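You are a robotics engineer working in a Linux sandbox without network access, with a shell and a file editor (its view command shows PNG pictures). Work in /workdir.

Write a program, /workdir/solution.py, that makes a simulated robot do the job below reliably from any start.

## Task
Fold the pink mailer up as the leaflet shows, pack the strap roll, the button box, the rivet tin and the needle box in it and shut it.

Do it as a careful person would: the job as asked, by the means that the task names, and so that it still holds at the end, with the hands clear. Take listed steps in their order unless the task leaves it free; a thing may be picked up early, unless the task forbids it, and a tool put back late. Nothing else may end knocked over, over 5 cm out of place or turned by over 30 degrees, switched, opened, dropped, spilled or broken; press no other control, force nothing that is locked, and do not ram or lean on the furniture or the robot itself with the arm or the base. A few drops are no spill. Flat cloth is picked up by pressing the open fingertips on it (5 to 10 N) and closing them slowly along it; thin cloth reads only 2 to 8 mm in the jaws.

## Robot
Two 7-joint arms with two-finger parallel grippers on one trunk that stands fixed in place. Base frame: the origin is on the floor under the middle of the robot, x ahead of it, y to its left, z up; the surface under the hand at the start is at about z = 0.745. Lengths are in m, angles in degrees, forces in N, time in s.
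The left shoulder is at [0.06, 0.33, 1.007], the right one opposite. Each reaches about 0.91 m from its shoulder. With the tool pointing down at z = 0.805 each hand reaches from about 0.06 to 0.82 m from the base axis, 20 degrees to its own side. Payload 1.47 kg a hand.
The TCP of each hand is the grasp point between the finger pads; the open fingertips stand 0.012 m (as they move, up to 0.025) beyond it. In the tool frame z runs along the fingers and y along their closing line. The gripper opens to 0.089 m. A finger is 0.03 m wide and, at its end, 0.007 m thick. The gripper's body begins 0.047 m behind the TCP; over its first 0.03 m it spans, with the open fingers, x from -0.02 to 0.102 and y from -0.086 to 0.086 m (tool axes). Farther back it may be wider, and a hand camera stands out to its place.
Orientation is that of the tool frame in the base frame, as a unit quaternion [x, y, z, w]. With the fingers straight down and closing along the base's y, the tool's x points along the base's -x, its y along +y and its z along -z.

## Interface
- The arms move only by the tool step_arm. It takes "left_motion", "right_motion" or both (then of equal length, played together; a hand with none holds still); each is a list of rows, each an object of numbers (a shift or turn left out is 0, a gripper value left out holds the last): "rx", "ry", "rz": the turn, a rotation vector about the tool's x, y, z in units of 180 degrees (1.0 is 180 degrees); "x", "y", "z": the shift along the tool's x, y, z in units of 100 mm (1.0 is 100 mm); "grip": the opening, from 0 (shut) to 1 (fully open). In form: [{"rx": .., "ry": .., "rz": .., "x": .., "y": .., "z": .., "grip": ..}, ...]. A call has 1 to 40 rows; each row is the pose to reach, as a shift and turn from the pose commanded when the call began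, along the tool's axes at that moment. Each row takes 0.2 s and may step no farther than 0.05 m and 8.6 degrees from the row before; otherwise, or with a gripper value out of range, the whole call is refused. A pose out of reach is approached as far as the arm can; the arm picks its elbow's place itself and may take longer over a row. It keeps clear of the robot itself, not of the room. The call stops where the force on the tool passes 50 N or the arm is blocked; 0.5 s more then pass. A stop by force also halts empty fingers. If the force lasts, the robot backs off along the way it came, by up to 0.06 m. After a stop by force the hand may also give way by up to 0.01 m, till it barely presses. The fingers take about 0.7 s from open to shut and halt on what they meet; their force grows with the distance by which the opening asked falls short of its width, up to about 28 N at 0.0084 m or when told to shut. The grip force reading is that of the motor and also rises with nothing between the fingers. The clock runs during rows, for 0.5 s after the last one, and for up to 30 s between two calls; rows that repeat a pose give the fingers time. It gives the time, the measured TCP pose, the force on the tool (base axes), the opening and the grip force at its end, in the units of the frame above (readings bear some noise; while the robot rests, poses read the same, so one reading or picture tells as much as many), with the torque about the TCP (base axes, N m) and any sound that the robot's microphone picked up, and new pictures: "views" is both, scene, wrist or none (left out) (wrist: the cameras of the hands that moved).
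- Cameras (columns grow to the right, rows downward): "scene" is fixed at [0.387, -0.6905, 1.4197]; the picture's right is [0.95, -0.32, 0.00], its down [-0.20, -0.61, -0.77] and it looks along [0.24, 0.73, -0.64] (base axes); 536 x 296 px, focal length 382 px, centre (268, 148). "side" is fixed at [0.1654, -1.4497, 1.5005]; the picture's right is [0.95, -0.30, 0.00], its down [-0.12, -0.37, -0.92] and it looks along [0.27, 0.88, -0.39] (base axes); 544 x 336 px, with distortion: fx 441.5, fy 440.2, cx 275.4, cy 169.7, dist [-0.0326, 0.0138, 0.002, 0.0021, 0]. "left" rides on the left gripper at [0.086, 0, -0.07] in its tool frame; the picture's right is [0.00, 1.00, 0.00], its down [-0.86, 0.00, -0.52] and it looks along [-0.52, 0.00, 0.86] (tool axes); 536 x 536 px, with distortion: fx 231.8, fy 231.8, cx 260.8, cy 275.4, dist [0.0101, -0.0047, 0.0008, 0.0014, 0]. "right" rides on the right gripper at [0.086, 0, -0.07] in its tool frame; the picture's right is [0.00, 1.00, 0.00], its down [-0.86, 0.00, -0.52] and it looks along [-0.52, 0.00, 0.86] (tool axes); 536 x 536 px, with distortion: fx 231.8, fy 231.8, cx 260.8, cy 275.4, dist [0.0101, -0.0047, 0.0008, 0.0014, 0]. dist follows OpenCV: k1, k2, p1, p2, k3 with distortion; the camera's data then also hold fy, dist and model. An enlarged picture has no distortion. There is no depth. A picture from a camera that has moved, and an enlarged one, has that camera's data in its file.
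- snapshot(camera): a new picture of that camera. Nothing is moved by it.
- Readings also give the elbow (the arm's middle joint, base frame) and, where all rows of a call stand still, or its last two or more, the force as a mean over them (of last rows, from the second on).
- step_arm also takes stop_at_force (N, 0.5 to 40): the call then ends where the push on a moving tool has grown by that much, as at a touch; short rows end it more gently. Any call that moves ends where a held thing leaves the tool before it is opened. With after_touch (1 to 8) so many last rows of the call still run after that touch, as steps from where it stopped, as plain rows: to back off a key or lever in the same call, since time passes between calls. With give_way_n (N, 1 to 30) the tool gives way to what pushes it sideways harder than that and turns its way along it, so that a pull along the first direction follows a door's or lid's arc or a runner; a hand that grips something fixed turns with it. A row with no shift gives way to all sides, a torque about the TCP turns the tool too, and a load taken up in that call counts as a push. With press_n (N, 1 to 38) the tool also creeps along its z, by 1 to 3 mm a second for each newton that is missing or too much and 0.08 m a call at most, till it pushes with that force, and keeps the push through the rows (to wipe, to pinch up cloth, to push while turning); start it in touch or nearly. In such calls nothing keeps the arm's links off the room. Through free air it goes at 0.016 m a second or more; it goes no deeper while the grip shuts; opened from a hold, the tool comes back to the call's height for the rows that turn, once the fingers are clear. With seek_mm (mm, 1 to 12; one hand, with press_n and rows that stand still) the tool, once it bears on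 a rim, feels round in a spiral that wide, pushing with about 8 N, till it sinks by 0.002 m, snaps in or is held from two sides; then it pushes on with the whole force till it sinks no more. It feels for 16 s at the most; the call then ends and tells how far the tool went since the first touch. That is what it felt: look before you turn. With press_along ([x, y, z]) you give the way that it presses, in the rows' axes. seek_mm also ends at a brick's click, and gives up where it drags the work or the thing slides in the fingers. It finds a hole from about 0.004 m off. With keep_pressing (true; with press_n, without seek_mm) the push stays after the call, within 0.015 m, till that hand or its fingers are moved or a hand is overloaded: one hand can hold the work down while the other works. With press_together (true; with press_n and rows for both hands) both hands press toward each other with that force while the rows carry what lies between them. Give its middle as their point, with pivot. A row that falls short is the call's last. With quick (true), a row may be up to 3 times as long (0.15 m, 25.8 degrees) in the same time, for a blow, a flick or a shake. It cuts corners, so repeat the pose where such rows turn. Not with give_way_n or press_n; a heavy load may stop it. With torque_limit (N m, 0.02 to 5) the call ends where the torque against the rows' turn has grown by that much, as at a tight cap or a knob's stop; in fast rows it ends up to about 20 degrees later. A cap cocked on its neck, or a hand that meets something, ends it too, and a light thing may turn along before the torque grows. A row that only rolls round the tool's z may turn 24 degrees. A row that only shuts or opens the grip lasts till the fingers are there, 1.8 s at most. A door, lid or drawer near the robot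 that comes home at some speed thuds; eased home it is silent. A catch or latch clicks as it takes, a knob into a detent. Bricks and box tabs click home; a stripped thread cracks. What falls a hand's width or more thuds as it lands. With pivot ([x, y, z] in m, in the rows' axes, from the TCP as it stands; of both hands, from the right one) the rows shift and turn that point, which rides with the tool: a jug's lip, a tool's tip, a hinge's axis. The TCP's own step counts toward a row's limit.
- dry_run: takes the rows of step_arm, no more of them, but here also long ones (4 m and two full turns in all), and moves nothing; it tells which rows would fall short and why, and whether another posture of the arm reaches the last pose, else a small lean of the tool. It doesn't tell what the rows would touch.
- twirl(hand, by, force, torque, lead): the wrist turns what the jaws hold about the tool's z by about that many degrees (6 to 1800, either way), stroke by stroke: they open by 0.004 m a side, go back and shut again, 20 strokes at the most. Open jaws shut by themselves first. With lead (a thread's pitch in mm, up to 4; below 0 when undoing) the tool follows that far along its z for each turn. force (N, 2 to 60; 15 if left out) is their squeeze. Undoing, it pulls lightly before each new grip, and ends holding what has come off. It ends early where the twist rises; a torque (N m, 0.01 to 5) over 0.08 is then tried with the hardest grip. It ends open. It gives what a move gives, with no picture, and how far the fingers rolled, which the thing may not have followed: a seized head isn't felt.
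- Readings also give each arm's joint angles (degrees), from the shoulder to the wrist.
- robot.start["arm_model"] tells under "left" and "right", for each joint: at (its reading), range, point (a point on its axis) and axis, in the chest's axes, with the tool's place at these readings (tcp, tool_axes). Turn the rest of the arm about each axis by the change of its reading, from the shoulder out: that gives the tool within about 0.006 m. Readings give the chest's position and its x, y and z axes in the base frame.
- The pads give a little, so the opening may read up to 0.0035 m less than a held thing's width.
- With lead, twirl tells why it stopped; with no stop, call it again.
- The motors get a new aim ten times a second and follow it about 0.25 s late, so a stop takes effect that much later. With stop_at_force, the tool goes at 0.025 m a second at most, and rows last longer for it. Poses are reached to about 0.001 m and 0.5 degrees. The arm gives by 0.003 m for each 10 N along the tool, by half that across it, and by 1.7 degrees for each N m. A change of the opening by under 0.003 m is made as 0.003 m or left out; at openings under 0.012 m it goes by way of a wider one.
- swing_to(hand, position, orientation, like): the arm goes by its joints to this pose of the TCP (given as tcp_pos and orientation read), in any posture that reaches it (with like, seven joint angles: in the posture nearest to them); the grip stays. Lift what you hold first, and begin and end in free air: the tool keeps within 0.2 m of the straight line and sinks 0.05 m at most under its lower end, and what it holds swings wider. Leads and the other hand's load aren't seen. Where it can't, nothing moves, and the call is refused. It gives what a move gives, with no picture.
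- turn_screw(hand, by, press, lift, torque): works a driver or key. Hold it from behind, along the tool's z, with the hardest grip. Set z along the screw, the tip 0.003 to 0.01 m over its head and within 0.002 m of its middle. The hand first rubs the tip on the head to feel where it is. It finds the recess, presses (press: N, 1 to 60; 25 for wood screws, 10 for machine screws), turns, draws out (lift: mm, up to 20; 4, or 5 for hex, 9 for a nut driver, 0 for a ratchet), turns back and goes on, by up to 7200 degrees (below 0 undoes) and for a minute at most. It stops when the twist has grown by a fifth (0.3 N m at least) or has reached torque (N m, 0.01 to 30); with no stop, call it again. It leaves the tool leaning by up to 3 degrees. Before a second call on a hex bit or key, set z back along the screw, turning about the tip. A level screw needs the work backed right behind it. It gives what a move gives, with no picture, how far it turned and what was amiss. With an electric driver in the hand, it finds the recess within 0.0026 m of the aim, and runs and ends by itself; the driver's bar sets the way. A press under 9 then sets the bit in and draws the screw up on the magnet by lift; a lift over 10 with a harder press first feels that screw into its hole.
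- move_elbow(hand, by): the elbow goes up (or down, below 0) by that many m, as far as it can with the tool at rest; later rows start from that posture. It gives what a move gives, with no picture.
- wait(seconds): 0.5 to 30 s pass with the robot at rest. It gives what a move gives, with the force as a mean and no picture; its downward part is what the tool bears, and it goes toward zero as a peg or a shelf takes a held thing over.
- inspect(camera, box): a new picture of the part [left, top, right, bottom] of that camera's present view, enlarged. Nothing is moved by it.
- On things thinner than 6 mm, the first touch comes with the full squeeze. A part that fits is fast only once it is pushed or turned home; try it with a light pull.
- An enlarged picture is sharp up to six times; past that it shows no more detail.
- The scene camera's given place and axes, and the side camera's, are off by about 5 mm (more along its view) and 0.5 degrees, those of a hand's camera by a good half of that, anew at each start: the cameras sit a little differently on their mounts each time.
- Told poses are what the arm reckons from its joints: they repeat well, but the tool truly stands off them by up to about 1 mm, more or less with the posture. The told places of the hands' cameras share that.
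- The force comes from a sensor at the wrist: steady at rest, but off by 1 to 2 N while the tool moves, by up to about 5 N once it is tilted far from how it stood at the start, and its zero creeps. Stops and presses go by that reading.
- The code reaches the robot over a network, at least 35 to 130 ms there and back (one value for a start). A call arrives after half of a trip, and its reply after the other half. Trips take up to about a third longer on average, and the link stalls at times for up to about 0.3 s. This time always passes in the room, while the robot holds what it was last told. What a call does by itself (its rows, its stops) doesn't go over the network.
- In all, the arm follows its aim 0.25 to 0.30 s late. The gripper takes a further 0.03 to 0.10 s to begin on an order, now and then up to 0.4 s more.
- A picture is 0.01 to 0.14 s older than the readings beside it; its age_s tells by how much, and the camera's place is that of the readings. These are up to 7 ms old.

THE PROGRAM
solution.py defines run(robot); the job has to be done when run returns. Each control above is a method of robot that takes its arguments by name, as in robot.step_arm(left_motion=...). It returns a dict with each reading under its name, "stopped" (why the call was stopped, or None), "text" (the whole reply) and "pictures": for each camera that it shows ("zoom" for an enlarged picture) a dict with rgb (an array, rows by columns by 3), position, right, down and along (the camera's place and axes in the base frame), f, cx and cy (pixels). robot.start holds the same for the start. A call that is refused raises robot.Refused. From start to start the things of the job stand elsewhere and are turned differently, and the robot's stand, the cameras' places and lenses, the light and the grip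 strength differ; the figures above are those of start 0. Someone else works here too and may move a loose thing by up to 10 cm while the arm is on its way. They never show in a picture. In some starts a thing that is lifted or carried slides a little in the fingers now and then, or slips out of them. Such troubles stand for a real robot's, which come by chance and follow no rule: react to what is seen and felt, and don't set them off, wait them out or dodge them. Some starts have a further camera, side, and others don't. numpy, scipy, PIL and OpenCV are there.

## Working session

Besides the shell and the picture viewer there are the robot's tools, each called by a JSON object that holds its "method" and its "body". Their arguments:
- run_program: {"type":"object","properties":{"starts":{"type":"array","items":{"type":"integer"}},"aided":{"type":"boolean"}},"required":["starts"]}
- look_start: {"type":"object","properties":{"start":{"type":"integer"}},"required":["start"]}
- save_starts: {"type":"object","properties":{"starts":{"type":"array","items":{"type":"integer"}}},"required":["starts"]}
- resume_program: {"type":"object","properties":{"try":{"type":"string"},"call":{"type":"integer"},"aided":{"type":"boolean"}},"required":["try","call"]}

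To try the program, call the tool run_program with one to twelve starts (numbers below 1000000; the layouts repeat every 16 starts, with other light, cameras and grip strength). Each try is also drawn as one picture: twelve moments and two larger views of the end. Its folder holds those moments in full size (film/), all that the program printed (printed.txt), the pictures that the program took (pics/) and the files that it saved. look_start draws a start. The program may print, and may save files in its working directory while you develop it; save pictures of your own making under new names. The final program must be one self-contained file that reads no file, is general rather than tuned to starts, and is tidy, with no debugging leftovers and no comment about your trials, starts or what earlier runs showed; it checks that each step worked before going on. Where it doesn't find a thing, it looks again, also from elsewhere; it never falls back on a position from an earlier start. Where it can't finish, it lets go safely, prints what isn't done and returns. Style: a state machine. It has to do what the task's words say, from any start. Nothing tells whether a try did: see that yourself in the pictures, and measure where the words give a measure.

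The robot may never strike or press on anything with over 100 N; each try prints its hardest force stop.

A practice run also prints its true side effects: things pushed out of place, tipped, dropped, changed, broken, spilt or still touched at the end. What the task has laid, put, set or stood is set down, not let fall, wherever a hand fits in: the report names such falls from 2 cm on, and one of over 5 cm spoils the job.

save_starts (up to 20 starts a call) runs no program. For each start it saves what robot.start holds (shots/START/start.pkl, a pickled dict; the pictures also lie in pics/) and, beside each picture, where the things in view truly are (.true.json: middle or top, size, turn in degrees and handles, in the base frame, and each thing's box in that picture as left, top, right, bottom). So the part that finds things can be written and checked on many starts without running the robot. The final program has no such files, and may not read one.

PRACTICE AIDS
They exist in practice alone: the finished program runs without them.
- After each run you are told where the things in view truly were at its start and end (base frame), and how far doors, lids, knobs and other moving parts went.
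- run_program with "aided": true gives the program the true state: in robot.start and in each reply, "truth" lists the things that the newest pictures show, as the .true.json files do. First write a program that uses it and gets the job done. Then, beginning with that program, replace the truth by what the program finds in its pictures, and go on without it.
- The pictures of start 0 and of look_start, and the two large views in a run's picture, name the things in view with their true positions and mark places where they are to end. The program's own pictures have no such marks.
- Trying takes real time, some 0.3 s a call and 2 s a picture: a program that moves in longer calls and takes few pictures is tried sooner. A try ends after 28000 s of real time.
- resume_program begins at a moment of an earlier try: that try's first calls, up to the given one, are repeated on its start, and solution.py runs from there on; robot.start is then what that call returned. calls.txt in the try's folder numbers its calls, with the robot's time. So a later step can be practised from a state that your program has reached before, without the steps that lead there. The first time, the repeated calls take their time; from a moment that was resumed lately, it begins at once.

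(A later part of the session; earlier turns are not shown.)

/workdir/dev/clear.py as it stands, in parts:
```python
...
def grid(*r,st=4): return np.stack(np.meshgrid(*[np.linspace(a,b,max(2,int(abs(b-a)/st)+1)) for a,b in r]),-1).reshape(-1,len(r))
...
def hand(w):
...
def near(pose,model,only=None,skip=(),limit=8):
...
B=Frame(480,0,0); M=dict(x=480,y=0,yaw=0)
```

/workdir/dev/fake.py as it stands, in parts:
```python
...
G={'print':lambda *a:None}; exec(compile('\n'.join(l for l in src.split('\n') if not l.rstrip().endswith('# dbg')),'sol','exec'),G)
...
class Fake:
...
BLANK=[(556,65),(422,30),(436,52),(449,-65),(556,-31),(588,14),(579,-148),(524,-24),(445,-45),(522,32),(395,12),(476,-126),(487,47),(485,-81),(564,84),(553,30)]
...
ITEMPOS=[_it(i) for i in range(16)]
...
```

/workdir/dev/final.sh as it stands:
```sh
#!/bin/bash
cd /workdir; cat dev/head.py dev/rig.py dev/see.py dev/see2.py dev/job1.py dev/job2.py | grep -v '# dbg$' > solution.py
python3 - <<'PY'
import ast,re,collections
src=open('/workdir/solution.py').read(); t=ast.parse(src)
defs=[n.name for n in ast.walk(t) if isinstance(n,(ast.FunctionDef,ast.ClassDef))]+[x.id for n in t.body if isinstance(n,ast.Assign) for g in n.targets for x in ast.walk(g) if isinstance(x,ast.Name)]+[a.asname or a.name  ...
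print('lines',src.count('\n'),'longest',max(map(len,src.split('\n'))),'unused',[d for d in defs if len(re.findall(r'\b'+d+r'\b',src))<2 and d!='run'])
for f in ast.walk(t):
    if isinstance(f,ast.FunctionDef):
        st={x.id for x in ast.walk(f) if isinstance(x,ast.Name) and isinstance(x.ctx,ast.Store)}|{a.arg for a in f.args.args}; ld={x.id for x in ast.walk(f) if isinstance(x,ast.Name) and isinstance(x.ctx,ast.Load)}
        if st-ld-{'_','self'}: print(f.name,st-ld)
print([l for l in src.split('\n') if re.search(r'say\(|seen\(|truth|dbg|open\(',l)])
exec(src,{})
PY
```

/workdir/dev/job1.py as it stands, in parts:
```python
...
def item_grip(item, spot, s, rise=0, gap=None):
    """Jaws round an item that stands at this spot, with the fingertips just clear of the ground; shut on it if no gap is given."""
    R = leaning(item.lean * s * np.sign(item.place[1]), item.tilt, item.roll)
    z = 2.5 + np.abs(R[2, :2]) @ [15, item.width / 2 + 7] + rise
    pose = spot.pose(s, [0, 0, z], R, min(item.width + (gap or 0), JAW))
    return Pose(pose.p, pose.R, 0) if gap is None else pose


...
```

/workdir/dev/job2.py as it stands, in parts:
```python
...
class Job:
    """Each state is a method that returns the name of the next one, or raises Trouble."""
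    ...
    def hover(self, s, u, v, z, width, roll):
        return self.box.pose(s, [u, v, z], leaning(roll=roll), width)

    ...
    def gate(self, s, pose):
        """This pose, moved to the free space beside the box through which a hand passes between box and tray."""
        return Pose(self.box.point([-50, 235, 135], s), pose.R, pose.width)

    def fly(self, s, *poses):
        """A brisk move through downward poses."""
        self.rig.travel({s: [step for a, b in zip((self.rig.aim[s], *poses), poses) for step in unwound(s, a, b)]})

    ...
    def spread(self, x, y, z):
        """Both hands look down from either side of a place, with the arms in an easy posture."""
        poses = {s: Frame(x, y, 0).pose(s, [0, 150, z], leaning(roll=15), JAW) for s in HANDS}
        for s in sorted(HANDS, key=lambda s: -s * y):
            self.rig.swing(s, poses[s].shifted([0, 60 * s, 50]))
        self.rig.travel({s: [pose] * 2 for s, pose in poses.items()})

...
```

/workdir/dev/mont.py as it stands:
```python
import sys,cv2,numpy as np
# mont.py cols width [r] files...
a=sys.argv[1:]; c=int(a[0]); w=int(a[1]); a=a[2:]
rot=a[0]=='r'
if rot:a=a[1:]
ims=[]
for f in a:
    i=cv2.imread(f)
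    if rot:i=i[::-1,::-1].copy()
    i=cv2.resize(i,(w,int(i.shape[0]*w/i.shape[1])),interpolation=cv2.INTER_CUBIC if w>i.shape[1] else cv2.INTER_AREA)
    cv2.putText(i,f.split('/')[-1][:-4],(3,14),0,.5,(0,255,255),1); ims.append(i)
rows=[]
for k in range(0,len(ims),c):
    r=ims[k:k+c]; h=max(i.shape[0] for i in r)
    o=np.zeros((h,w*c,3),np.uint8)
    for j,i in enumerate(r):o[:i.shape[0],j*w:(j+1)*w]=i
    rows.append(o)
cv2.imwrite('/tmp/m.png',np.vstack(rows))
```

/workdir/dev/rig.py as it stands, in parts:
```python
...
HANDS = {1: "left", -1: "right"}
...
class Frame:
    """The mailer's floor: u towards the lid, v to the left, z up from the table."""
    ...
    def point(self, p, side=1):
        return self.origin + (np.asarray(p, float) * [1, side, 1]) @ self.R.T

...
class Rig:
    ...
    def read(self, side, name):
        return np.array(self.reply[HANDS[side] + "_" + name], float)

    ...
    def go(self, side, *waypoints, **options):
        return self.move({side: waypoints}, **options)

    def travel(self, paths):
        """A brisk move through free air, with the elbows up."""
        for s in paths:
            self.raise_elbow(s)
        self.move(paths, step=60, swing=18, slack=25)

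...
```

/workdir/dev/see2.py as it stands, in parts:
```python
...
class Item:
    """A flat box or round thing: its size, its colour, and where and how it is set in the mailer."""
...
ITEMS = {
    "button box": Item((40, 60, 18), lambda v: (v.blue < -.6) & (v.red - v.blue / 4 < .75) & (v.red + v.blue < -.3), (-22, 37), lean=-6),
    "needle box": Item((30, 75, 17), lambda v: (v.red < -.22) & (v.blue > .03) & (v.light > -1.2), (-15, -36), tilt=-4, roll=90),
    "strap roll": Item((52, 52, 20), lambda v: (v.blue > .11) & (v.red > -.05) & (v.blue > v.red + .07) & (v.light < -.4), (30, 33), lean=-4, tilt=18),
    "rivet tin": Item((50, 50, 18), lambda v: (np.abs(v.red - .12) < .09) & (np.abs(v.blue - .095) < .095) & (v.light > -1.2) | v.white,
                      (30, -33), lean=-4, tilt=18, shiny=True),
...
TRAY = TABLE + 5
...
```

```bash
cd /workdir
ls runs/075_start200/film; python3 - <<'EOF'
import cv2
print(cv2.imread('/workdir/runs/075_start200/film.png').shape)
EOF
```

```text
00_0s.png
01_27s.png
02_51s.png
03_76s.png
04_125s.png
05_158s.png
06_190s.png
07_237s.png
08_307s.png
09_385s.png
10_476s.png
11_569s.png
(1000, 1280, 3)
```

View /workdir/runs/075_start205/film.png

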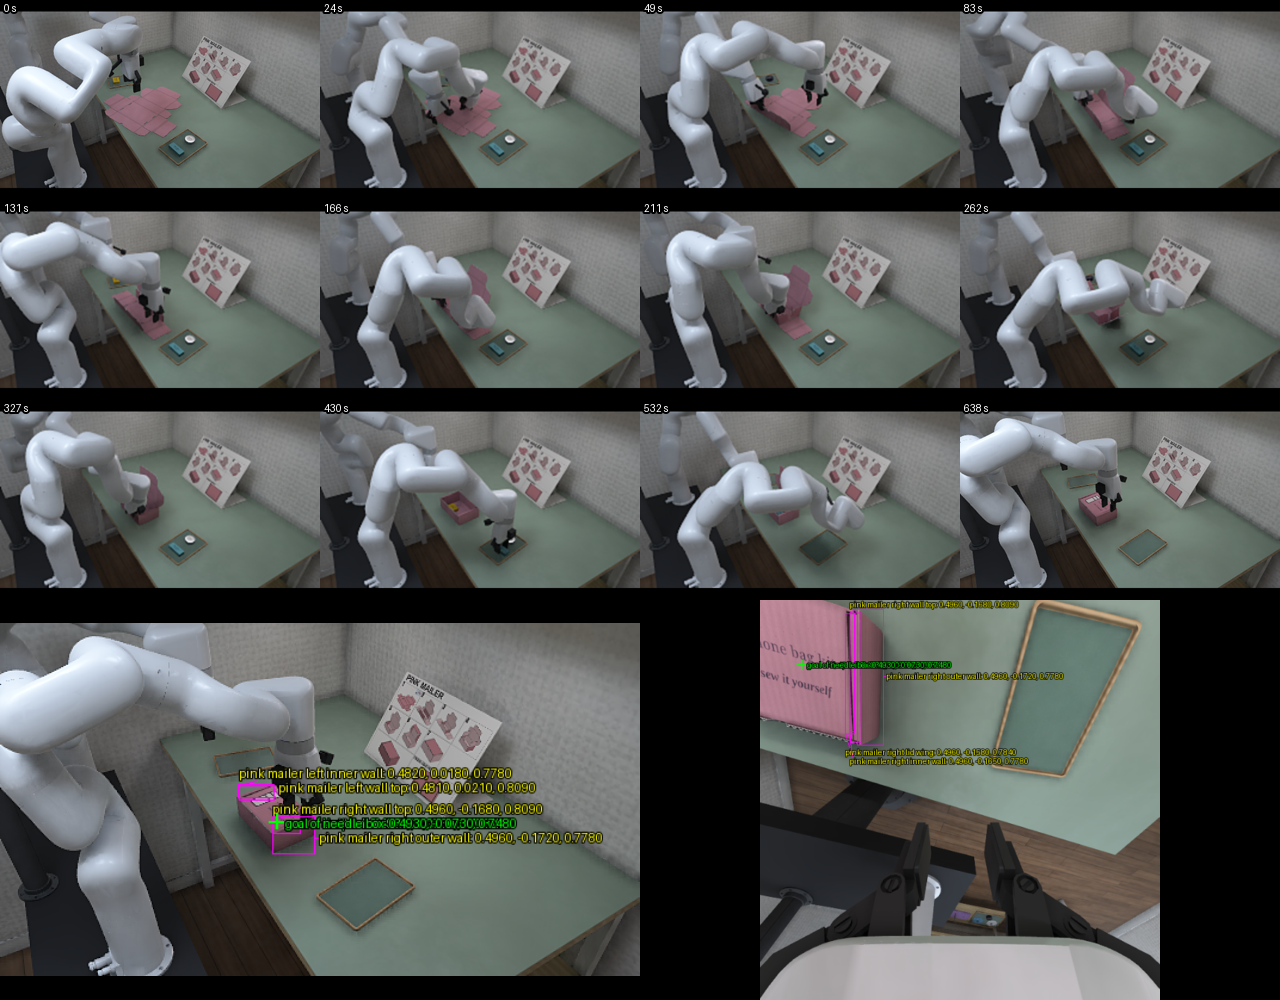

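```bash
cd /workdir; cat > dev/ends.py <<'EOF'
import sys,glob,cv2,numpy as np
ims=[]
for d in sorted(glob.glob('/workdir/runs/%s_*'%sys.argv[1])):
    pair=[]
    for h in('left','right'):
        f=sorted(glob.glob(d+'/pics/*_%s.png'%h),key=lambda f:int(f.split('/')[-1].split('_')[0]))[-1]
        i=cv2.imread(f)[100:400]; i=i[:,180:] if h=='right' else i[:,:356]
        pair.append(cv2.imread(f)[60:400,60:476])
    i=cv2.resize(np.hstack(pair),None,fx=.62,fy=.62,interpolation=cv2.INTER_AREA); cv2.putText(i,d.split('start')[-1],(3,16),0,.6,(0,255,255),2); ims.append(i)
while len(ims)%3: ims.append(0*ims[0])
cv2.imwrite('/tmp/m.png',np.vstack([np.hstack(ims[k:k+3]) for k in range(0,len(ims),3)]))
EOF
python3 dev/ends.py 075; cat runs/075_start210/printed.txt; grep -n "" runs/075_start210/calls.txt | sed -n 1,3p
```

```text
lift: the button box is not in the jaws
The mailer is folded, packed and shut.
1:1 0.1 s snapshot
2:2 0.2 s snapshot
3:3 1.7 s swing_to
```

View /tmp/m.png

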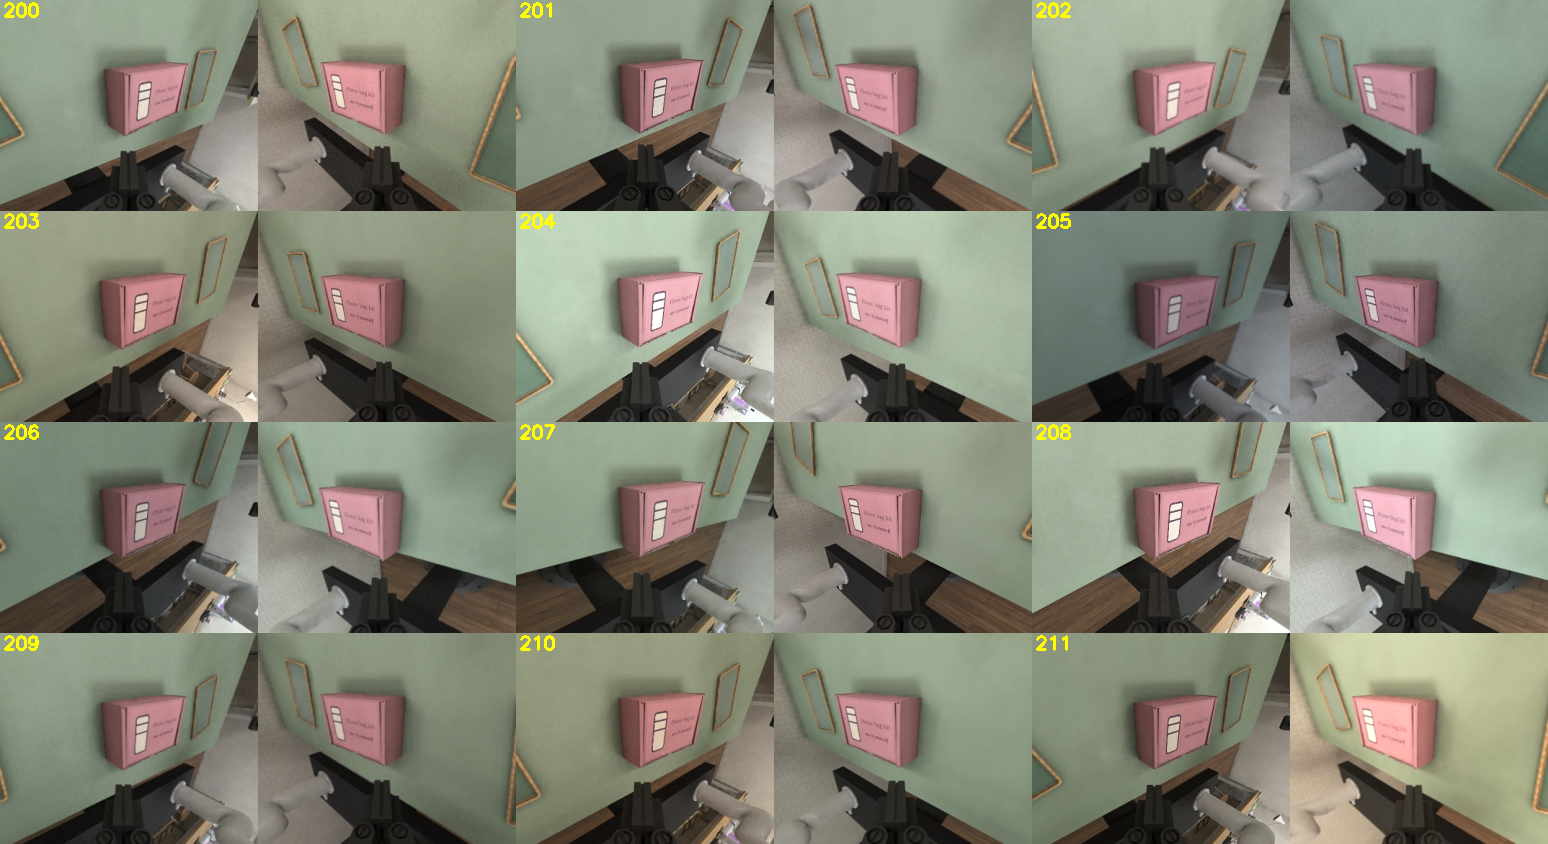

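```bash
cd /workdir; cat dev/clear.py; ls shots/0 shots/0/pics; ls pics | head
```

```text
import sys; sys.path.insert(0,'/workdir/dev'); sys.path.insert(0,'/tmp')
from fake import *
globals().update({k:v for k,v in G.items() if not k.startswith('__')})
from scipy.spatial import cKDTree
def grid(*r,st=4): return np.stack(np.meshgrid(*[np.linspace(a,b,max(2,int(abs(b-a)/st)+1)) for a,b in r]),-1).reshape(-1,len(r))
def tube(a,b,z0,z1,p=2.):
    g=grid((0,360),(z0,z1),st=5); c,s=cos(g[:,0]),sin(g[:,0]); k=(abs(c)**p+abs(s)**p)**(-1/p); return np.column_stack([a*c*k,b*s*k,g[:,1]])
def hand(w):
    t=tip_length(w); P={}
    g=grid((-15,15),(0,1),(0,44),st=3.7); f=np.column_stack([g[:,0],w/2+g[:,1]*(7+g[:,2]/8),t-g[:,2]]); P['f+']=f; P['f-']=f*[1,-1,1]
    g=grid((-12,12),(0,1),(0,1),st=.12); g=g[np.isin(g[:,0],np.unique(g[:,0])[::33])]
    top=min(w/2+50,86); d=t+47
    k=np.column_stack([g[:,0],(w/2+g[:,1]*14)*(1-g[:,2])+g[:,2]*(10+g[:,1]*(top-10)),t-44-g[:,2]*26]); k2=np.column_stack([g[:,0],top+(50-top)*g[:,2],t-70-g[:,2]*20])
    k=np.vstack([k,k2]); P['knuckle']=np.vstack([k,k*[1,-1,1]])
    P['body']=np.vstack([tube(20,50,-47,-60,3),tube(30,55,-60,-75,3),tube(37,55,-75,-130,3)])
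    P['black']=grid((-58,-37),(-20,20),(-117,-80))
    P['cam']=np.vstack([grid((73,105),(-17,17),(-96,-62),st=5),np.linspace([80,0,-90],[37,0,-120],12)])
    P['wrist']=tube(45,45,-130,-260)
    return P
def card(model):
    out={}
    for name,(R,sh) in placements(model).items():
        o=np.array(PANELS[name][3],np.float32); g=grid(*zip(o.min(0),o.max(0)),st=3)
        g=g[[cv2.pointPolygonTest(o,tuple(map(float,p)),False)>=0 for p in g]]; out[name]=lifted(g,1.5)@R.T+sh
    return out
_c={}
def near(pose,model,only=None,skip=(),limit=8):
    key=tuple(sorted(model.items()))
    if key not in _c: _c[key]={n:cKDTree(p) for n,p in card(model).items()}
    res=[]
    for part,pts in hand(pose.width).items():
        W=pose.p+pts@pose.R.T
        if W[:,2].min()-TABLE<(3 if part[0]=='f' else 25): res.append('%s/table %.0f'%(part,W[:,2].min()-TABLE))
        for n,tree in _c[key].items():
            if (only and not any(o in n for o in only)) or any(s in part+'/'+n for s in skip): continue
            d=tree.query(W,distance_upper_bound=limit+2)[0].min()-1.5
            if d<limit: res.append('%s/%s %.0f'%(part,n,d))
    return res
def hands(a,b,limit=12):
    res=[]
    for n,p in hand(a.width).items():
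        t=cKDTree(a.p+p@a.R.T)
        for m,q in hand(b.width).items():
            d=t.query(b.p+q@b.R.T,distance_upper_bound=limit)[0].min()
            if d<limit: res.append('%s|%s %.0f'%(n,m,d))
    return res
k=K['left']
def natural(pose,sw=0):
    p=pose.p/1000; w=p-.24*pose.R[:,2]; az=np.degrees(np.arctan2(w[1]-.33,w[0]-.06)); best=None
    for j5,j7 in((0,-120),(0,0),(70,-120),(-70,0),(70,120)):
        q=np.radians([-az,10,sw,125,j5,45,j7])
        for it in range(40):
            t,r,P,J=jac(k,q); e=np.r_[p-t,.3*cv2.Rodrigues(pose.R@r.T)[0].ravel()]; J[3:]*=.3; J[:,2]=0
            dq=J.T@np.linalg.solve(J@J.T+1e-5*np.eye(6),e); q=q+dq*min(1,.3/abs(dq).max())
            if np.linalg.norm(e)<1e-4: break
        d=(np.degrees(q)+180)%360-180
        if np.linalg.norm(e)<1e-3 and abs(d[0])<100 and 0<d[3]<180 and (best is None or abs(d[4])<abs(best[4])): best=d
        if best is not None and best[5]>0: break
    return best
def joints(f,places=((465,-130),(465,75),(500,0))):
    return ' | '.join('-' if d is None else '%d %d %d %d'%tuple(d[3:]) for d in [natural(f(Frame(x,y,0))) for x,y in places])
B=Frame(480,0,0); M=dict(x=480,y=0,yaw=0)
shots/0:
pics
start.pkl

shots/0/pics:
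000_left.json
000_left.png
000_left.true.json
000_right.json
000_right.png
000_right.true.json
000_scene.json
000_scene.png
000_scene.true.json
000_side.json
000_side.png
000_side.true.json
```

```bash
cd /workdir; cat > dev/t11.py <<'EOF'
from builtins import print
exec(open('/workdir/dev/clear.py').read())
from builtins import print
M.update(front=89,back=89,**{f'{h} {n}':90 for h in('left','right') for n in('outer','top','inner','front ear','back ear')})
def solid(item,at):
    g=grid((-1,1),(-1,1),(0,1),st=.05)
    if item.round: g=g[np.hypot(g[:,0],g[:,1])<=1.001]
    return at.point(g*[item.size[0]/2,item.size[1]/2,item.size[2]])
def show(name,place,lean,tilt,roll,others,s):
    it=Item(ITEMS[name].size,None,place,lean,tilt,roll); at=Frame(*B.point([*place,0])[:2],0,748)
    print(name,place,lean,tilt,roll)
    for gap in(0,8):
        p=item_grip(it,at,s,0,gap); r=[x for x in near(p,M,limit=14) if 'floor' not in x and 'table' not in x and ' ear' not in x]
        for o,pl in others.items():
            t=cKDTree(solid(ITEMS[o],Frame(*B.point([*pl,0])[:2],0,748)))
            d=min(t.query(p.p+q@p.R.T)[0].min() for q in hand(p.width).values()); e=t.query(solid(it,at))[0].min()
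            if min(d,e)<14: r.append('%s: hand %.0f item %.0f'%(o,d,e))
        print('   gap',gap,r)
if __name__=='__main__':
    show('button box',(-22,37),-6,0,0,{'strap roll':(30,33)},1)
    show('strap roll',(30,33),-4,18,0,{},1)
    show('rivet tin',(30,-33),-4,18,0,{'strap roll':(30,33)},-1)
    show('needle box',(-15,-36),0,-4,90,{'rivet tin':(30,-33),'button box':(-22,37)},-1)
    for u,t in((-20,-4),(-22,-6),(-24,-8),(-26,-10),(-28,-12)):
        show('needle box',(u,-36),0,t,90,{'rivet tin':(31,-33),'button box':(-22,37)},-1)
EOF
python3 dev/t11.py
```

```text
button box (-22, 37) -6 0 0
   gap 0 ['knuckle/left outer 8', 'knuckle/left top 3', 'knuckle/left inner 3', 'strap roll: hand 19 item 6']
   gap 8 ['f+/left top 12', 'f+/left inner 11', 'knuckle/left outer 6', 'knuckle/left top 1', 'knuckle/left inner 1', 'strap roll: hand 22 item 6']
strap roll (30, 33) -4 18 0
   gap 0 ['knuckle/left outer 7', 'knuckle/left top 3', 'knuckle/left inner 3', 'black/lid 8', 'cam/front 4']
   gap 8 ['knuckle/left outer 5', 'knuckle/left top 1', 'knuckle/left inner 1', 'black/lid 8', 'cam/front 3']
rivet tin (30, -33) -4 18 0
   gap 0 ['knuckle/right outer 8', 'knuckle/right top 4', 'knuckle/right inner 4', 'black/lid 8', 'cam/front 4', 'strap roll: hand 6 item 15']
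   gap 8 ['knuckle/right outer 5', 'knuckle/right top 1', 'knuckle/right inner 1', 'black/lid 8', 'cam/front 3', 'strap roll: hand 2 item 15']
needle box (-15, -36) 0 -4 90
   gap 0 ['knuckle/front 4', 'knuckle/back 10', 'knuckle/lid 7', 'body/lid 12', 'rivet tin: hand 1 item 5', 'button box: hand 28 item 6']
   gap 8 ['knuckle/front 2', 'knuckle/back 7', 'knuckle/lid 3', 'body/lid 12', 'rivet tin: hand 1 item 5', 'button box: hand 28 item 6']
needle box (-20, -36) 0 -4 90
   gap 0 ['knuckle/front 2', 'knuckle/back 14', 'knuckle/lid 12', 'rivet tin: hand 1 item 11', 'button box: hand 28 item 6']
   gap 8 ['f-/front 13', 'knuckle/front -1', 'knuckle/back 10', 'knuckle/lid 8', 'rivet tin: hand 1 item 11', 'button box: hand 28 item 6']
needle box (-22, -36) 0 -6 90
   gap 0 ['knuckle/front 3', 'knuckle/back 13', 'knuckle/lid 11', 'body/lid 14', 'rivet tin: hand 3 item 13', 'button box: hand 28 item 6']
   gap 8 ['f-/front 12', 'knuckle/front 1', 'knuckle/back 9', 'knuckle/lid 7', 'body/lid 14', 'rivet tin: hand 1 item 13', 'button box: hand 28 item 6']
needle box (-24, -36) 0 -8 90
   gap 0 ['knuckle/front 4', 'knuckle/back 12', 'knuckle/lid 11', 'body/lid 11', 'wrist/tuck 10', 'rivet tin: hand 4 item 15', 'button box: hand 28 item 6']
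   gap 8 ['f-/front 10', 'knuckle/front 3', 'knuckle/back 8', 'knuckle/lid 7', 'body/lid 11', 'wrist/tuck 10', 'rivet tin: hand 1 item 15', 'button box: hand 28 item 6']
needle box (-26, -36) 0 -10 90
   gap 0 ['f-/front 13', 'knuckle/front 5', 'knuckle/back 11', 'knuckle/lid 11', 'body/lid 8', 'wrist/lid 13', 'wrist/tuck 4', 'rivet tin: hand 6 item 17', 'button box: hand 28 item 6']
   gap 8 ['f-/front 9', 'knuckle/front 3', 'knuckle/back 7', 'knuckle/lid 7', 'body/lid 8', 'wrist/lid 12', 'wrist/tuck 4', 'rivet tin: hand 2 item 17', 'button box: hand 28 item 6']
needle box (-28, -36) 0 -12 90
   gap 0 ['f-/front 11', 'knuckle/front 7', 'knuckle/back 11', 'knuckle/lid 11', 'body/lid 5', 'wrist/lid 8', 'wrist/tuck -1', 'rivet tin: hand 7 item 19', 'button box: hand 28 item 6']
   gap 8 ['f-/front 7', 'knuckle/front 4', 'knuckle/back 7', 'knuckle/lid 7', 'body/lid 5', 'wrist/lid 8', 'wrist/tuck -1', 'rivet tin: hand 3 item 19', 'button box: hand 28 item 6']
```

```bash
cd /workdir; sed -n '195,250p' runs/075_start205/calls.txt | cut -c1-110 | awk '{printf "%s | ", $0} NR%3==0{print ""}'; echo; ls runs/075_start205/pics | grep png | tr '\n' ' '; echo; echo; sed -n '180,222p' runs/075_start210/calls.txt | cut -c1-110| awk '{printf "%s | ", $0} NR%3==0{print ""}';  ls runs/075_start210/pics | grep png | tr '\n' ' '
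```

```text
195 380.9 s step_arm | 196 383.8 s step_arm | 197 383.9 s snapshot | 
198 385.0 s step_arm | 199 385.1 s snapshot | 200 386.0 s step_arm | 
201 387.4 s step_arm | 202 388.9 s step_arm | 203 390.7 s step_arm | 
204 394.1 s swing_to | 205 396.0 s step_arm | 206 397.4 s step_arm | 
207 398.7 s swing_to | 208 400.0 s move_elbow | 209 401.6 s step_arm | 
210 401.8 s snapshot | 211 401.9 s snapshot | 212 405.3 s step_arm | 
213 408.2 s step_arm | 214 408.3 s snapshot | 215 408.5 s snapshot | 
216 411.8 s step_arm | 217 413.1 s step_arm | 218 413.1 s snapshot | 
219 414.3 s step_arm | 220 414.5 s snapshot | 221 416.4 s step_arm | 
222 417.2 s step_arm | 223 419.2 s step_arm | 224 421.4 s step_arm | 
225 422.9 s step_arm | 226 424.7 s step_arm | 227 426.6 s step_arm | 
228 426.7 s snapshot | 229 427.8 s step_arm | 230 427.9 s snapshot | 
231 428.8 s step_arm | 232 430.5 s step_arm | 233 432.5 s step_arm | 
234 433.9 s step_arm | 235 435.2 s step_arm | 236 435.3 s snapshot | 
237 437.6 s step_arm | 238 440.2 s step_arm | 239 441.1 s step_arm | 
240 443.6 s step_arm | 241 445.6 s step_arm | 242 446.7 s step_arm | 
243 448.9 s step_arm | 244 452.2 s step_arm | 245 453.5 s move_elbow | 
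246 456.5 s step_arm | 247 456.6 s snapshot | 248 457.8 s move_elbow | 
249 459.1 s step_arm | 250 459.2 s snapshot | 
000_left.png 000_right.png 000_scene.png 000_side.png 001_left.png 002_right.png 006_left.png 008_right.png 010_left.png 011_right.png 013_left.png 014_right.png 018_left.png 035_left.png 041_right.png 044_right.png 046_right.png 055_right.png 060_right.png 086_left.png 087_right.png 091_right.png 096_right.png 110_right.png 111_left.png 115_left.png 119_left.png 134_left.png 135_right.png 138_left.png 144_left.png 145_right.png 148_right.png 153_right.png 159_right.png 160_left.png 162_right.png 182_right.png 183_left.png 186_left.png 190_left.png 205_left.png 206_right.png 211_left.png 213_left.png 220_right.png 232_right.png 234_right.png 246_left.png 247_right.png 251_left.png 252_right.png 255_right.png 257_right.png 265_right.png 267_right.png 274_left.png 286_left.png 289_left.png 296_right.png 308_right.png 310_right.png 316_left.png 327_right.png 329_left.png 330_right.png 332_right.png 336_right.png 343_right.png 344_left.png 347_left.png 351_left.png 358_left.png 359_right.png 362_right.png 363_left.png 371_right.png 372_left.png 383_left.png 384_right.png 

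180 336.8 s swing_to | 181 338.4 s step_arm | 182 339.4 s step_arm | 
183 342.4 s swing_to | 184 343.3 s move_elbow | 185 344.8 s move_elbow | 
186 346.2 s step_arm | 187 346.2 s snapshot | 188 346.4 s snapshot | 
189 348.2 s move_elbow | 190 351.1 s step_arm | 191 352.0 s move_elbow | 
192 354.8 s step_arm | 193 354.9 s snapshot | 194 355.0 s snapshot | 
195 358.4 s step_arm | 196 359.4 s step_arm | 197 359.5 s snapshot | 
198 360.6 s step_arm | 199 360.6 s snapshot | 200 361.5 s step_arm | 
201 363.3 s step_arm | 202 365.3 s step_arm | 203 366.5 s step_arm | 
204 367.8 s step_arm | 205 367.9 s snapshot | 206 370.1 s step_arm | 
207 372.7 s step_arm | 208 373.5 s step_arm | 209 375.5 s step_arm | 
210 377.3 s step_arm | 211 378.3 s step_arm | 212 380.5 s step_arm | 
213 385.5 s step_arm | 214 387.0 s move_elbow | 215 389.8 s step_arm | 
216 389.9 s snapshot | 217 391.1 s step_arm | 218 391.1 s snapshot | 
219 392.0 s step_arm | 220 393.6 s step_arm | 221 395.6 s step_arm | 
222 396.8 s step_arm | 000_left.png 000_right.png 000_scene.png 000_side.png 001_left.png 002_right.png 006_left.png 007_right.png 010_left.png 011_right.png 013_left.png 014_right.png 018_right.png 034_right.png 040_left.png 043_left.png 045_left.png 054_left.png 058_left.png 083_left.png 084_right.png 088_left.png 093_left.png 107_left.png 108_right.png 112_right.png 116_right.png 129_right.png 130_left.png 133_right.png 139_right.png 140_left.png 143_left.png 148_left.png 154_left.png 155_right.png 157_left.png 176_left.png 177_right.png 180_right.png 184_right.png 199_right.png 200_left.png 203_left.png 205_left.png 219_left.png 220_right.png 226_left.png 227_right.png 230_left.png 232_left.png 238_right.png 251_right.png 253_right.png 259_left.png 270_left.png 272_left.png 278_right.png 289_right.png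 291_right.png 297_left.png 309_left.png 311_left.png 312_right.png 315_left.png 319_left.png 327_left.png 328_right.png 332_right.png 336_right.png 338_right.png 344_right.png 345_left.png 349_left.png 350_right.png 358_left.png 359_right.png 371_left.png 372_right.png 
```

```bash
cd /workdir; python3 dev/mont.py 4 390 runs/075_start205/pics/{232,234,255,265}_right.png runs/075_start210/pics/{203,205,230,232}_left.png; sed -n '168,180p' runs/075_start210/calls.txt | cut -c1-110| awk '{printf "%s | ", $0} NR%3==0{print ""}'
```

```text
168 320.8 s snapshot | 169 320.9 s snapshot | 170 323.3 s step_arm | 
171 325.8 s step_arm | 172 325.9 s snapshot | 173 327.0 s step_arm | 
174 327.0 s snapshot | 175 327.9 s step_arm | 176 329.5 s step_arm | 
177 331.6 s step_arm | 178 333.1 s step_arm | 179 334.3 s step_arm | 
180 336.8 s swing_to | 
```

View /tmp/m.png

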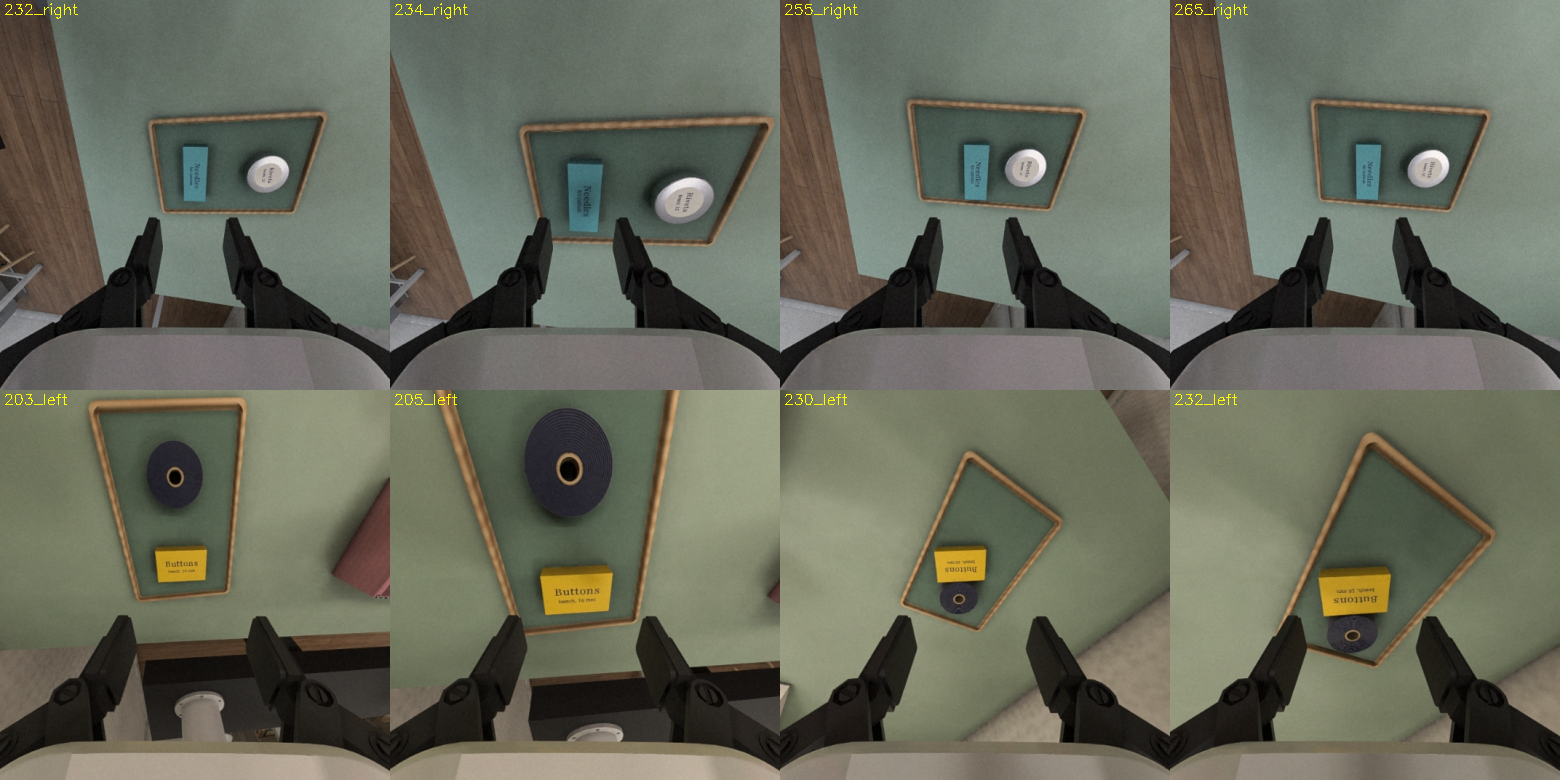

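```bash
cd /workdir; cat dev/fake.py | head -70; cat dev/kin.py
```

```text
# offline kinematic run of the job: python3 dev/fake.py [start...] ; env V=1 verbose, X= goal x
import sys,os,pickle,json,glob; sys.path.insert(0,'/workdir/dev')
from kin import K,gap,np,Rot
import cv2
src=''.join(open(f).read() for f in ['/workdir/dev/rig.py']+sorted(glob.glob('/workdir/dev/see*.py'))+sorted(glob.glob('/workdir/dev/job?.py')))
G={'print':lambda *a:None}; exec(compile('\n'.join(l for l in src.split('\n') if not l.rstrip().endswith('# dbg')),'sol','exec'),G)
WALL=[.777,.647,.689,.58,.662,.698,.532,.641,.614,.668,.675,.594,.727,.608,.749,.661]
def jac(k,q):
    t,r,P,A=k.fk(q); return t,r,P,np.vstack([np.cross(A,t-P).T,A.T])
def follow(k,q,p,R,n=3):
    for share in [1/i for i in range(n,0,-1)]+[1]:
        t,r,P,J=jac(k,q); e=share*np.r_[p-t,cv2.Rodrigues(R@r.T)[0].ravel()]; W=np.ones(7)
        for _ in range(3):
            Jw=J*W; dq=W*(Jw.T@np.linalg.solve(Jw@Jw.T+1e-4*np.eye(6),e)); over=((q+dq<k.lim[:,0])|(q+dq>k.lim[:,1]))&(W>0)
            if not over.any(): break
            W[over]=0
        q=np.clip(q+dq,*k.lim.T)
    t,r,P,A=k.fk(q); return q,max(1000*np.linalg.norm(p-t),np.degrees(np.linalg.norm(cv2.Rodrigues(R@r.T)[0])))
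def swivel(h,q):
    P=K[h].fk(q)[2]; a=P[4]-P[0]; a/=np.linalg.norm(a); e=P[3]-P[0]; side=np.cross([0,0,1],a); side/=np.linalg.norm(side); up=np.cross(a,side)
    return np.degrees(np.arctan2(e@side,e@up))*(1 if h=='left' else -1)
class Fake:
    Refused=Exception
    def __init__(s,i):
        st=pickle.load(open(f'/workdir/shots/{i}/start.pkl','rb')); s.q={h:np.radians(st[h+'_joint angles']) for h in K}
        s.cmd={h:K[h].fk(s.q[h])[:2] for h in K}; s.w={h:.0888 for h in K}; s.t=0; s.log=[]; s.tag=''
        s.start={**s.reply(),'arm_model':st['arm_model'],'chest position':st['chest position']}
    def reply(s,stopped=None):
        r=dict(stopped=stopped,text='click',time=s.t)
        for h in K:
            p,R=s.cmd[h]; r.update({h+'_tcp_pos':p,h+'_orientation':Rot.from_matrix(R).as_quat(),h+'_width':max(s.w[h],.003),h+'_contact_force':np.zeros(3),h+'_joint angles':np.degrees(s.q[h]),h+'_elbow':K[h].fk(s.q[h])[2][3]})
        return r
    def note(s,h,err,jump):
        q=np.degrees(s.q[h]); f=sys._getframe(); names=[]
        while f: names.append(f.f_code.co_name+':%d'%f.f_lineno) if f.f_code.co_filename=='sol' else 0; f=f.f_back
        names=[n for n in names if n.split(':')[0] not in('call','move','go','travel','press','safe_rows','raise_elbow')]
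        s.log.append(dict(sw=swivel(h,s.q[h]),h=h,q=q,err=err,jump=jump,ey=K[h].fk(s.q[h])[2][2:4,1].max(),ez=K[h].fk(s.q[h])[2][2:6,2].min(),gap=gap(s.q['left'],s.q['right'])[0],where='<'.join(names[:2]),lim=np.degrees(np.minimum(s.q[h]-K[h].lim[:,0],K[h].lim[:,1]-s.q[h])).min()))
    def step_arm(s,left_motion=None,right_motion=None,stop_at_force=None,quick=False,**kw):
        rows={h:m for h,m in(('left',left_motion),('right',right_motion)) if m}; base=dict(s.cmd); n=len(next(iter(rows.values()))); assert 0<n<=40
        for i in range(n):
            for h,m in rows.items():
                r=m[i]; p0,R0=base[h]; p=p0+R0@np.array([r['x'],r['y'],r['z']])*.1; R=R0@Rot.from_rotvec(np.pi*np.array([r['rx'],r['ry'],r['rz']])).as_matrix()
                assert np.linalg.norm(p-s.cmd[h][0])<.05*(3 if quick else 1) and np.degrees(Rot.from_matrix(R.T@s.cmd[h][1]).magnitude())<8.6*(3 if quick else 1)
                q0=s.q[h]; s.q[h],err=follow(K[h],q0,p,R)
                if err>1: s.q[h],err=follow(K[h],q0,p,R,16)
                pass; s.cmd[h]=(p,R); s.w[h]=r['grip']*.0888; s.note(h,err,np.degrees(abs(s.q[h]-q0).max()))
        s.t+=.2*n+.6
        return s.reply('as much as was asked' if stop_at_force and stop_at_force<6 else None)
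    def swing_to(s,hand,position,orientation,like):
        q0=s.q[hand]; p0=s.cmd[hand][0]; s.cmd[hand]=(np.array(position),Rot.from_quat(orientation).as_matrix()); s.q[hand],_=follow(K[hand],np.radians(like),*s.cmd[hand],20); s.t+=4
        dev=max(np.linalg.norm(K[hand].fk(q0+t*(s.q[hand]-q0))[0]-p0-t*(position-p0)) for t in np.linspace(0,1,9)); s.swings=getattr(s,'swings',[])+[round(1000*dev)]; return s.reply()
    def wait(s,seconds): s.t+=seconds; return s.reply()
    def move_elbow(s,hand,by):
        k=K[hand]; z0=k.fk(s.q[hand])[2][3,2]
        for _ in range(200):
            t,r,P,J=jac(k,s.q[hand]); n=np.linalg.svd(J)[2][-1]; best=None
            for d in(.03,-.03):
                q,err=follow(k,np.clip(s.q[hand]+d*n,*k.lim.T),*s.cmd[hand],1); z=k.fk(q)[2][3,2]
                if err<.5 and (z-P[3,2])*np.sign(by)>2e-5 and abs(z-z0)<abs(by): best=q
            if best is None: break
            s.q[hand]=best
        s.t+=1.3; s.elbows=getattr(s,'elbows',0)+1; s.note(hand,0,0); return s.reply()
BLANK=[(556,65),(422,30),(436,52),(449,-65),(556,-31),(588,14),(579,-148),(524,-24),(445,-45),(522,32),(395,12),(476,-126),(487,47),(485,-81),(564,84),(553,30)]
def _it(i):
    T={}
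    for f in glob.glob(f'/workdir/shots/{i}/pics/*.true.json'):
        t=json.load(open(f)); T.update({x['name']:x for x in (t if isinstance(t,list) else t['things'])})
    return {n:(1000*T[n]['centre'][0],1000*T[n]['centre'][1],T[n]['yaw']+90) for n in G['ITEMS']}
ITEMPOS=[_it(i) for i in range(16)]
def run(i,until='done'):
import numpy as np,pickle
from scipy.spatial.transform import Rotation as Rot
M=pickle.load(open('/workdir/shots/0/start.pkl','rb'))['arm_model']
CH=np.array([0,0,1.007])
def rod(a,t):
    K=np.array([[0,-a[2],a[1]],[a[2],0,-a[0]],[-a[1],a[0],0]]); return np.eye(3)+np.sin(t)*K+(1-np.cos(t))*K@K
class Kin:
    def __init__(s,h):
        m=M[h]; s.q0=np.radians(m['at']); s.P=np.array(m['point'])+CH; s.A=np.array(m['axis']); s.A/=np.linalg.norm(s.A,axis=1)[:,None]
        s.t=np.array(m['tcp'])+CH; s.R=Rot.from_matrix(np.array(m['tool_axes']).T).as_matrix(); s.lim=np.radians(m['range'])
    def fk(s,q):
        R=np.eye(3);t=np.zeros(3);P=[];A=[]
        for i in range(7):
            p=R@s.P[i]+t;a=R@s.A[i];P.append(p);A.append(a)
            r=rod(a,q[i]-s.q0[i]);R=r@R;t=r@(t-p)+p
        return R@s.t+t,R@s.R,np.array(P),np.array(A)
    def ik(s,p,R,q,n=60,up=.02):
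        q=q.copy()
        for k in range(n):
            t,r,P,A=s.fk(q)
            e=np.r_[p-t,.25*Rot.from_matrix(R@r.T).as_rotvec()]
            J=np.vstack([np.cross(A,t-P).T,.25*A.T])
            if np.linalg.norm(e)<2e-4 and k>2:break
            Ji=J.T@np.linalg.inv(J@J.T+1e-4*np.eye(6))
            g=np.zeros(7);g[:3]=np.cross(A[:3],P[3]-P[:3])[:,2]*up*10
            g+=np.clip(s.lim[:,0]+.25-q,0,1)*.3-np.clip(q-s.lim[:,1]+.25,0,1)*.3
            dq=Ji@e+(np.eye(7)-Ji@J)@g*(k<n-10)
            q=np.clip(q+dq*min(1,.2/max(1e-9,abs(dq).max())),s.lim[:,0]+.03,s.lim[:,1]-.03)
        return q,np.linalg.norm(e)
    def caps(s,q):
        t,R,P,A=s.fk(q)
        return [(P[1],P[2],.06),(P[2],P[3],.06),(P[3],P[4]-A[4]*np.sign(A[4]@(P[4]-P[3]))*.25,.055),(P[4]-A[4]*np.sign(A[4]@(P[4]-P[3]))*.25,P[4],.048),(P[4],t-R[:,2]*.24,.05),(t-R[:,2]*.24,t-R[:,2]*.13,.045),
          (t+R@[0,.022,-.08],t+R@[0,.022,-.13],.037),(t+R@[0,-.022,-.08],t+R@[0,-.022,-.13],.037),(t+R@[0,0,-.04],t+R@[0,0,.01],.018),(t+R@[.09,0,-.079],t+R@[.04,0,-.115],.018)]
def segd(a,b,c,d):
    t=np.linspace(0,1,9)[:,None]
    return np.linalg.norm((a+(b-a)*t)[:,None]-(c+(d-c)*t)[None],axis=2).min()
K={h:Kin(h) for h in('left','right')}
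def gap(ql,qr):
    return min((segd(a,b,c,d)-r-s,i,j) for i,(a,b,r) in enumerate(K['left'].caps(ql)) for j,(c,d,s) in enumerate(K['right'].caps(qr)))
def orient(z,x):
    z=np.array(z,float);z/=np.linalg.norm(z);x=np.array(x,float);x-=z*(x@z);x/=np.linalg.norm(x);return np.column_stack([x,np.cross(z,x),z])
```

```bash
cd /workdir; cat > dev/t12.py <<'EOF'
import sys; sys.path.insert(0,'/workdir/dev')
from fake import *
globals().update({k:v for k,v in G.items() if not k.startswith('__')})
from builtins import print
yaws=[-40,-20,0,15,28,40,85,110,135,160,180,200,220]
print('                   ',' '.join('%7d'%y for y in yaws))
for i in range(16):
    for name in('strap roll','rivet tin'):
        x,y,_=ITEMPOS[i][name]; s=1 if name[0]=='s' else -1; out=[]
        if np.hypot(x-60,y-330*s)<545: continue
        for yaw in yaws:
            r=Fake(i); job=Job(r); job.model=dict(x=480,y=BLANK[i][1],yaw=0); job.spread(480,BLANK[i][1],200)
            for roll in(90,165): job.rig.travel({h:[job.hover(h,-55,175,135,40,roll)]*2 for h in HANDS})
            r.log=[]; at=Frame(x,y,s*yaw,TRAY); it=ITEMS[name]
            job.fly(s,job.gate(s,job.rig.aim[s]),item_grip(it,at,s,120,15)); job.fly(s,item_grip(it,at,s,55,15)); job.rig.go(s,item_grip(it,at,s,0,15))
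            L=[l for l in r.log if l['h']==HANDS[s]]
            out.append('%3.0f/%3.0f'%(max(l['err'] for l in L),L[-1]['q'][3]))
        print('%2d %s %4d %4d  '%(i,name[:5],x,y),' '.join(out))
EOF
time python3 dev/t12.py
```

```text
                        -40     -20       0      15      28      40      85     110     135     160     180     200     220
 0 strap  654  399   533/115   0/111   0/116   0/115   0/112   0/109   0/ 93   0/ 81   0/ 71   0/ 64   0/ 63   0/ 67   0/ 74
 0 rivet  653 -275     1/110   0/115   0/116   0/113   0/110   0/106   0/ 88   0/ 77   0/ 68   0/ 64   0/ 66   0/ 71   0/ 80
 4 strap  663  293     2/108   0/113   0/114   0/111   0/108   0/105   0/ 86   0/ 75   0/ 64   0/ 59   0/ 61   0/ 67   0/ 76
 4 rivet  657 -366   420/113   0/112   0/117   0/114   0/112   0/108   0/ 91   0/ 80   0/ 70   0/ 63   0/ 63   0/ 67   0/ 75
 5 strap  653  358   127/113   0/113   0/118   0/115   0/113   0/109   0/ 92   0/ 81   0/ 71   0/ 65   0/ 65   0/ 70   0/ 77
 5 rivet  634 -345    56/115   0/118   0/122   0/120   0/117   0/114   0/ 98   0/ 87   0/ 79   0/ 74   0/ 74   0/ 78   0/ 84
 6 strap  643  185     0/111   0/116   0/113   0/110   0/106   0/102   0/ 83   0/ 72   0/ 63   0/ 61   0/ 65   0/ 73   0/ 81
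 6 rivet  635 -505   155/ 60   5/108   0/113   0/116   0/114   0/112   0/ 96   0/ 85   0/ 74   0/ 64   0/ 61   0/ 62   0/ 68
 7 rivet  606 -345    25/120   1/124   0/129   0/126   0/123   0/120   0/105   0/ 96   0/ 88   0/ 84   0/ 85   0/ 88   0/ 93
 9 strap  614  369   107/119   0/122   0/124   0/125   0/122   0/119   0/104   0/ 94   0/ 86   0/ 81   0/ 81   0/ 84   0/ 90
13 rivet  603 -405   682/ 86   1/122   0/126   0/127   0/124   0/122   0/107   0/ 98   0/ 90   0/ 84   0/ 83   0/ 86   0/ 91
14 strap  640  409   144/ 74   0/114   0/119   0/118   0/116   0/113   0/ 97   0/ 86   0/ 76   0/ 70   0/ 69   0/ 72   0/ 78
14 rivet  636 -301     0/114   0/119   0/121   0/119   0/116   0/112   0/ 95   0/ 85   0/ 77   0/ 72   0/ 74   0/ 78   0/ 85
15 strap  673  367   631/111   0/108   0/113   0/110   0/108   0/104   0/ 86   0/ 74   0/ 62   1/ 54   1/ 54   0/ 59   0/ 68
15 rivet  658 -337    74/111   0/113   0/116   0/114   0/111   0/108   0/ 90   0/ 79   0/ 69   0/ 63   0/ 63   0/ 68   0/ 76
real	0m39.892s
user	0m39.927s
sys	0m0.114s
```

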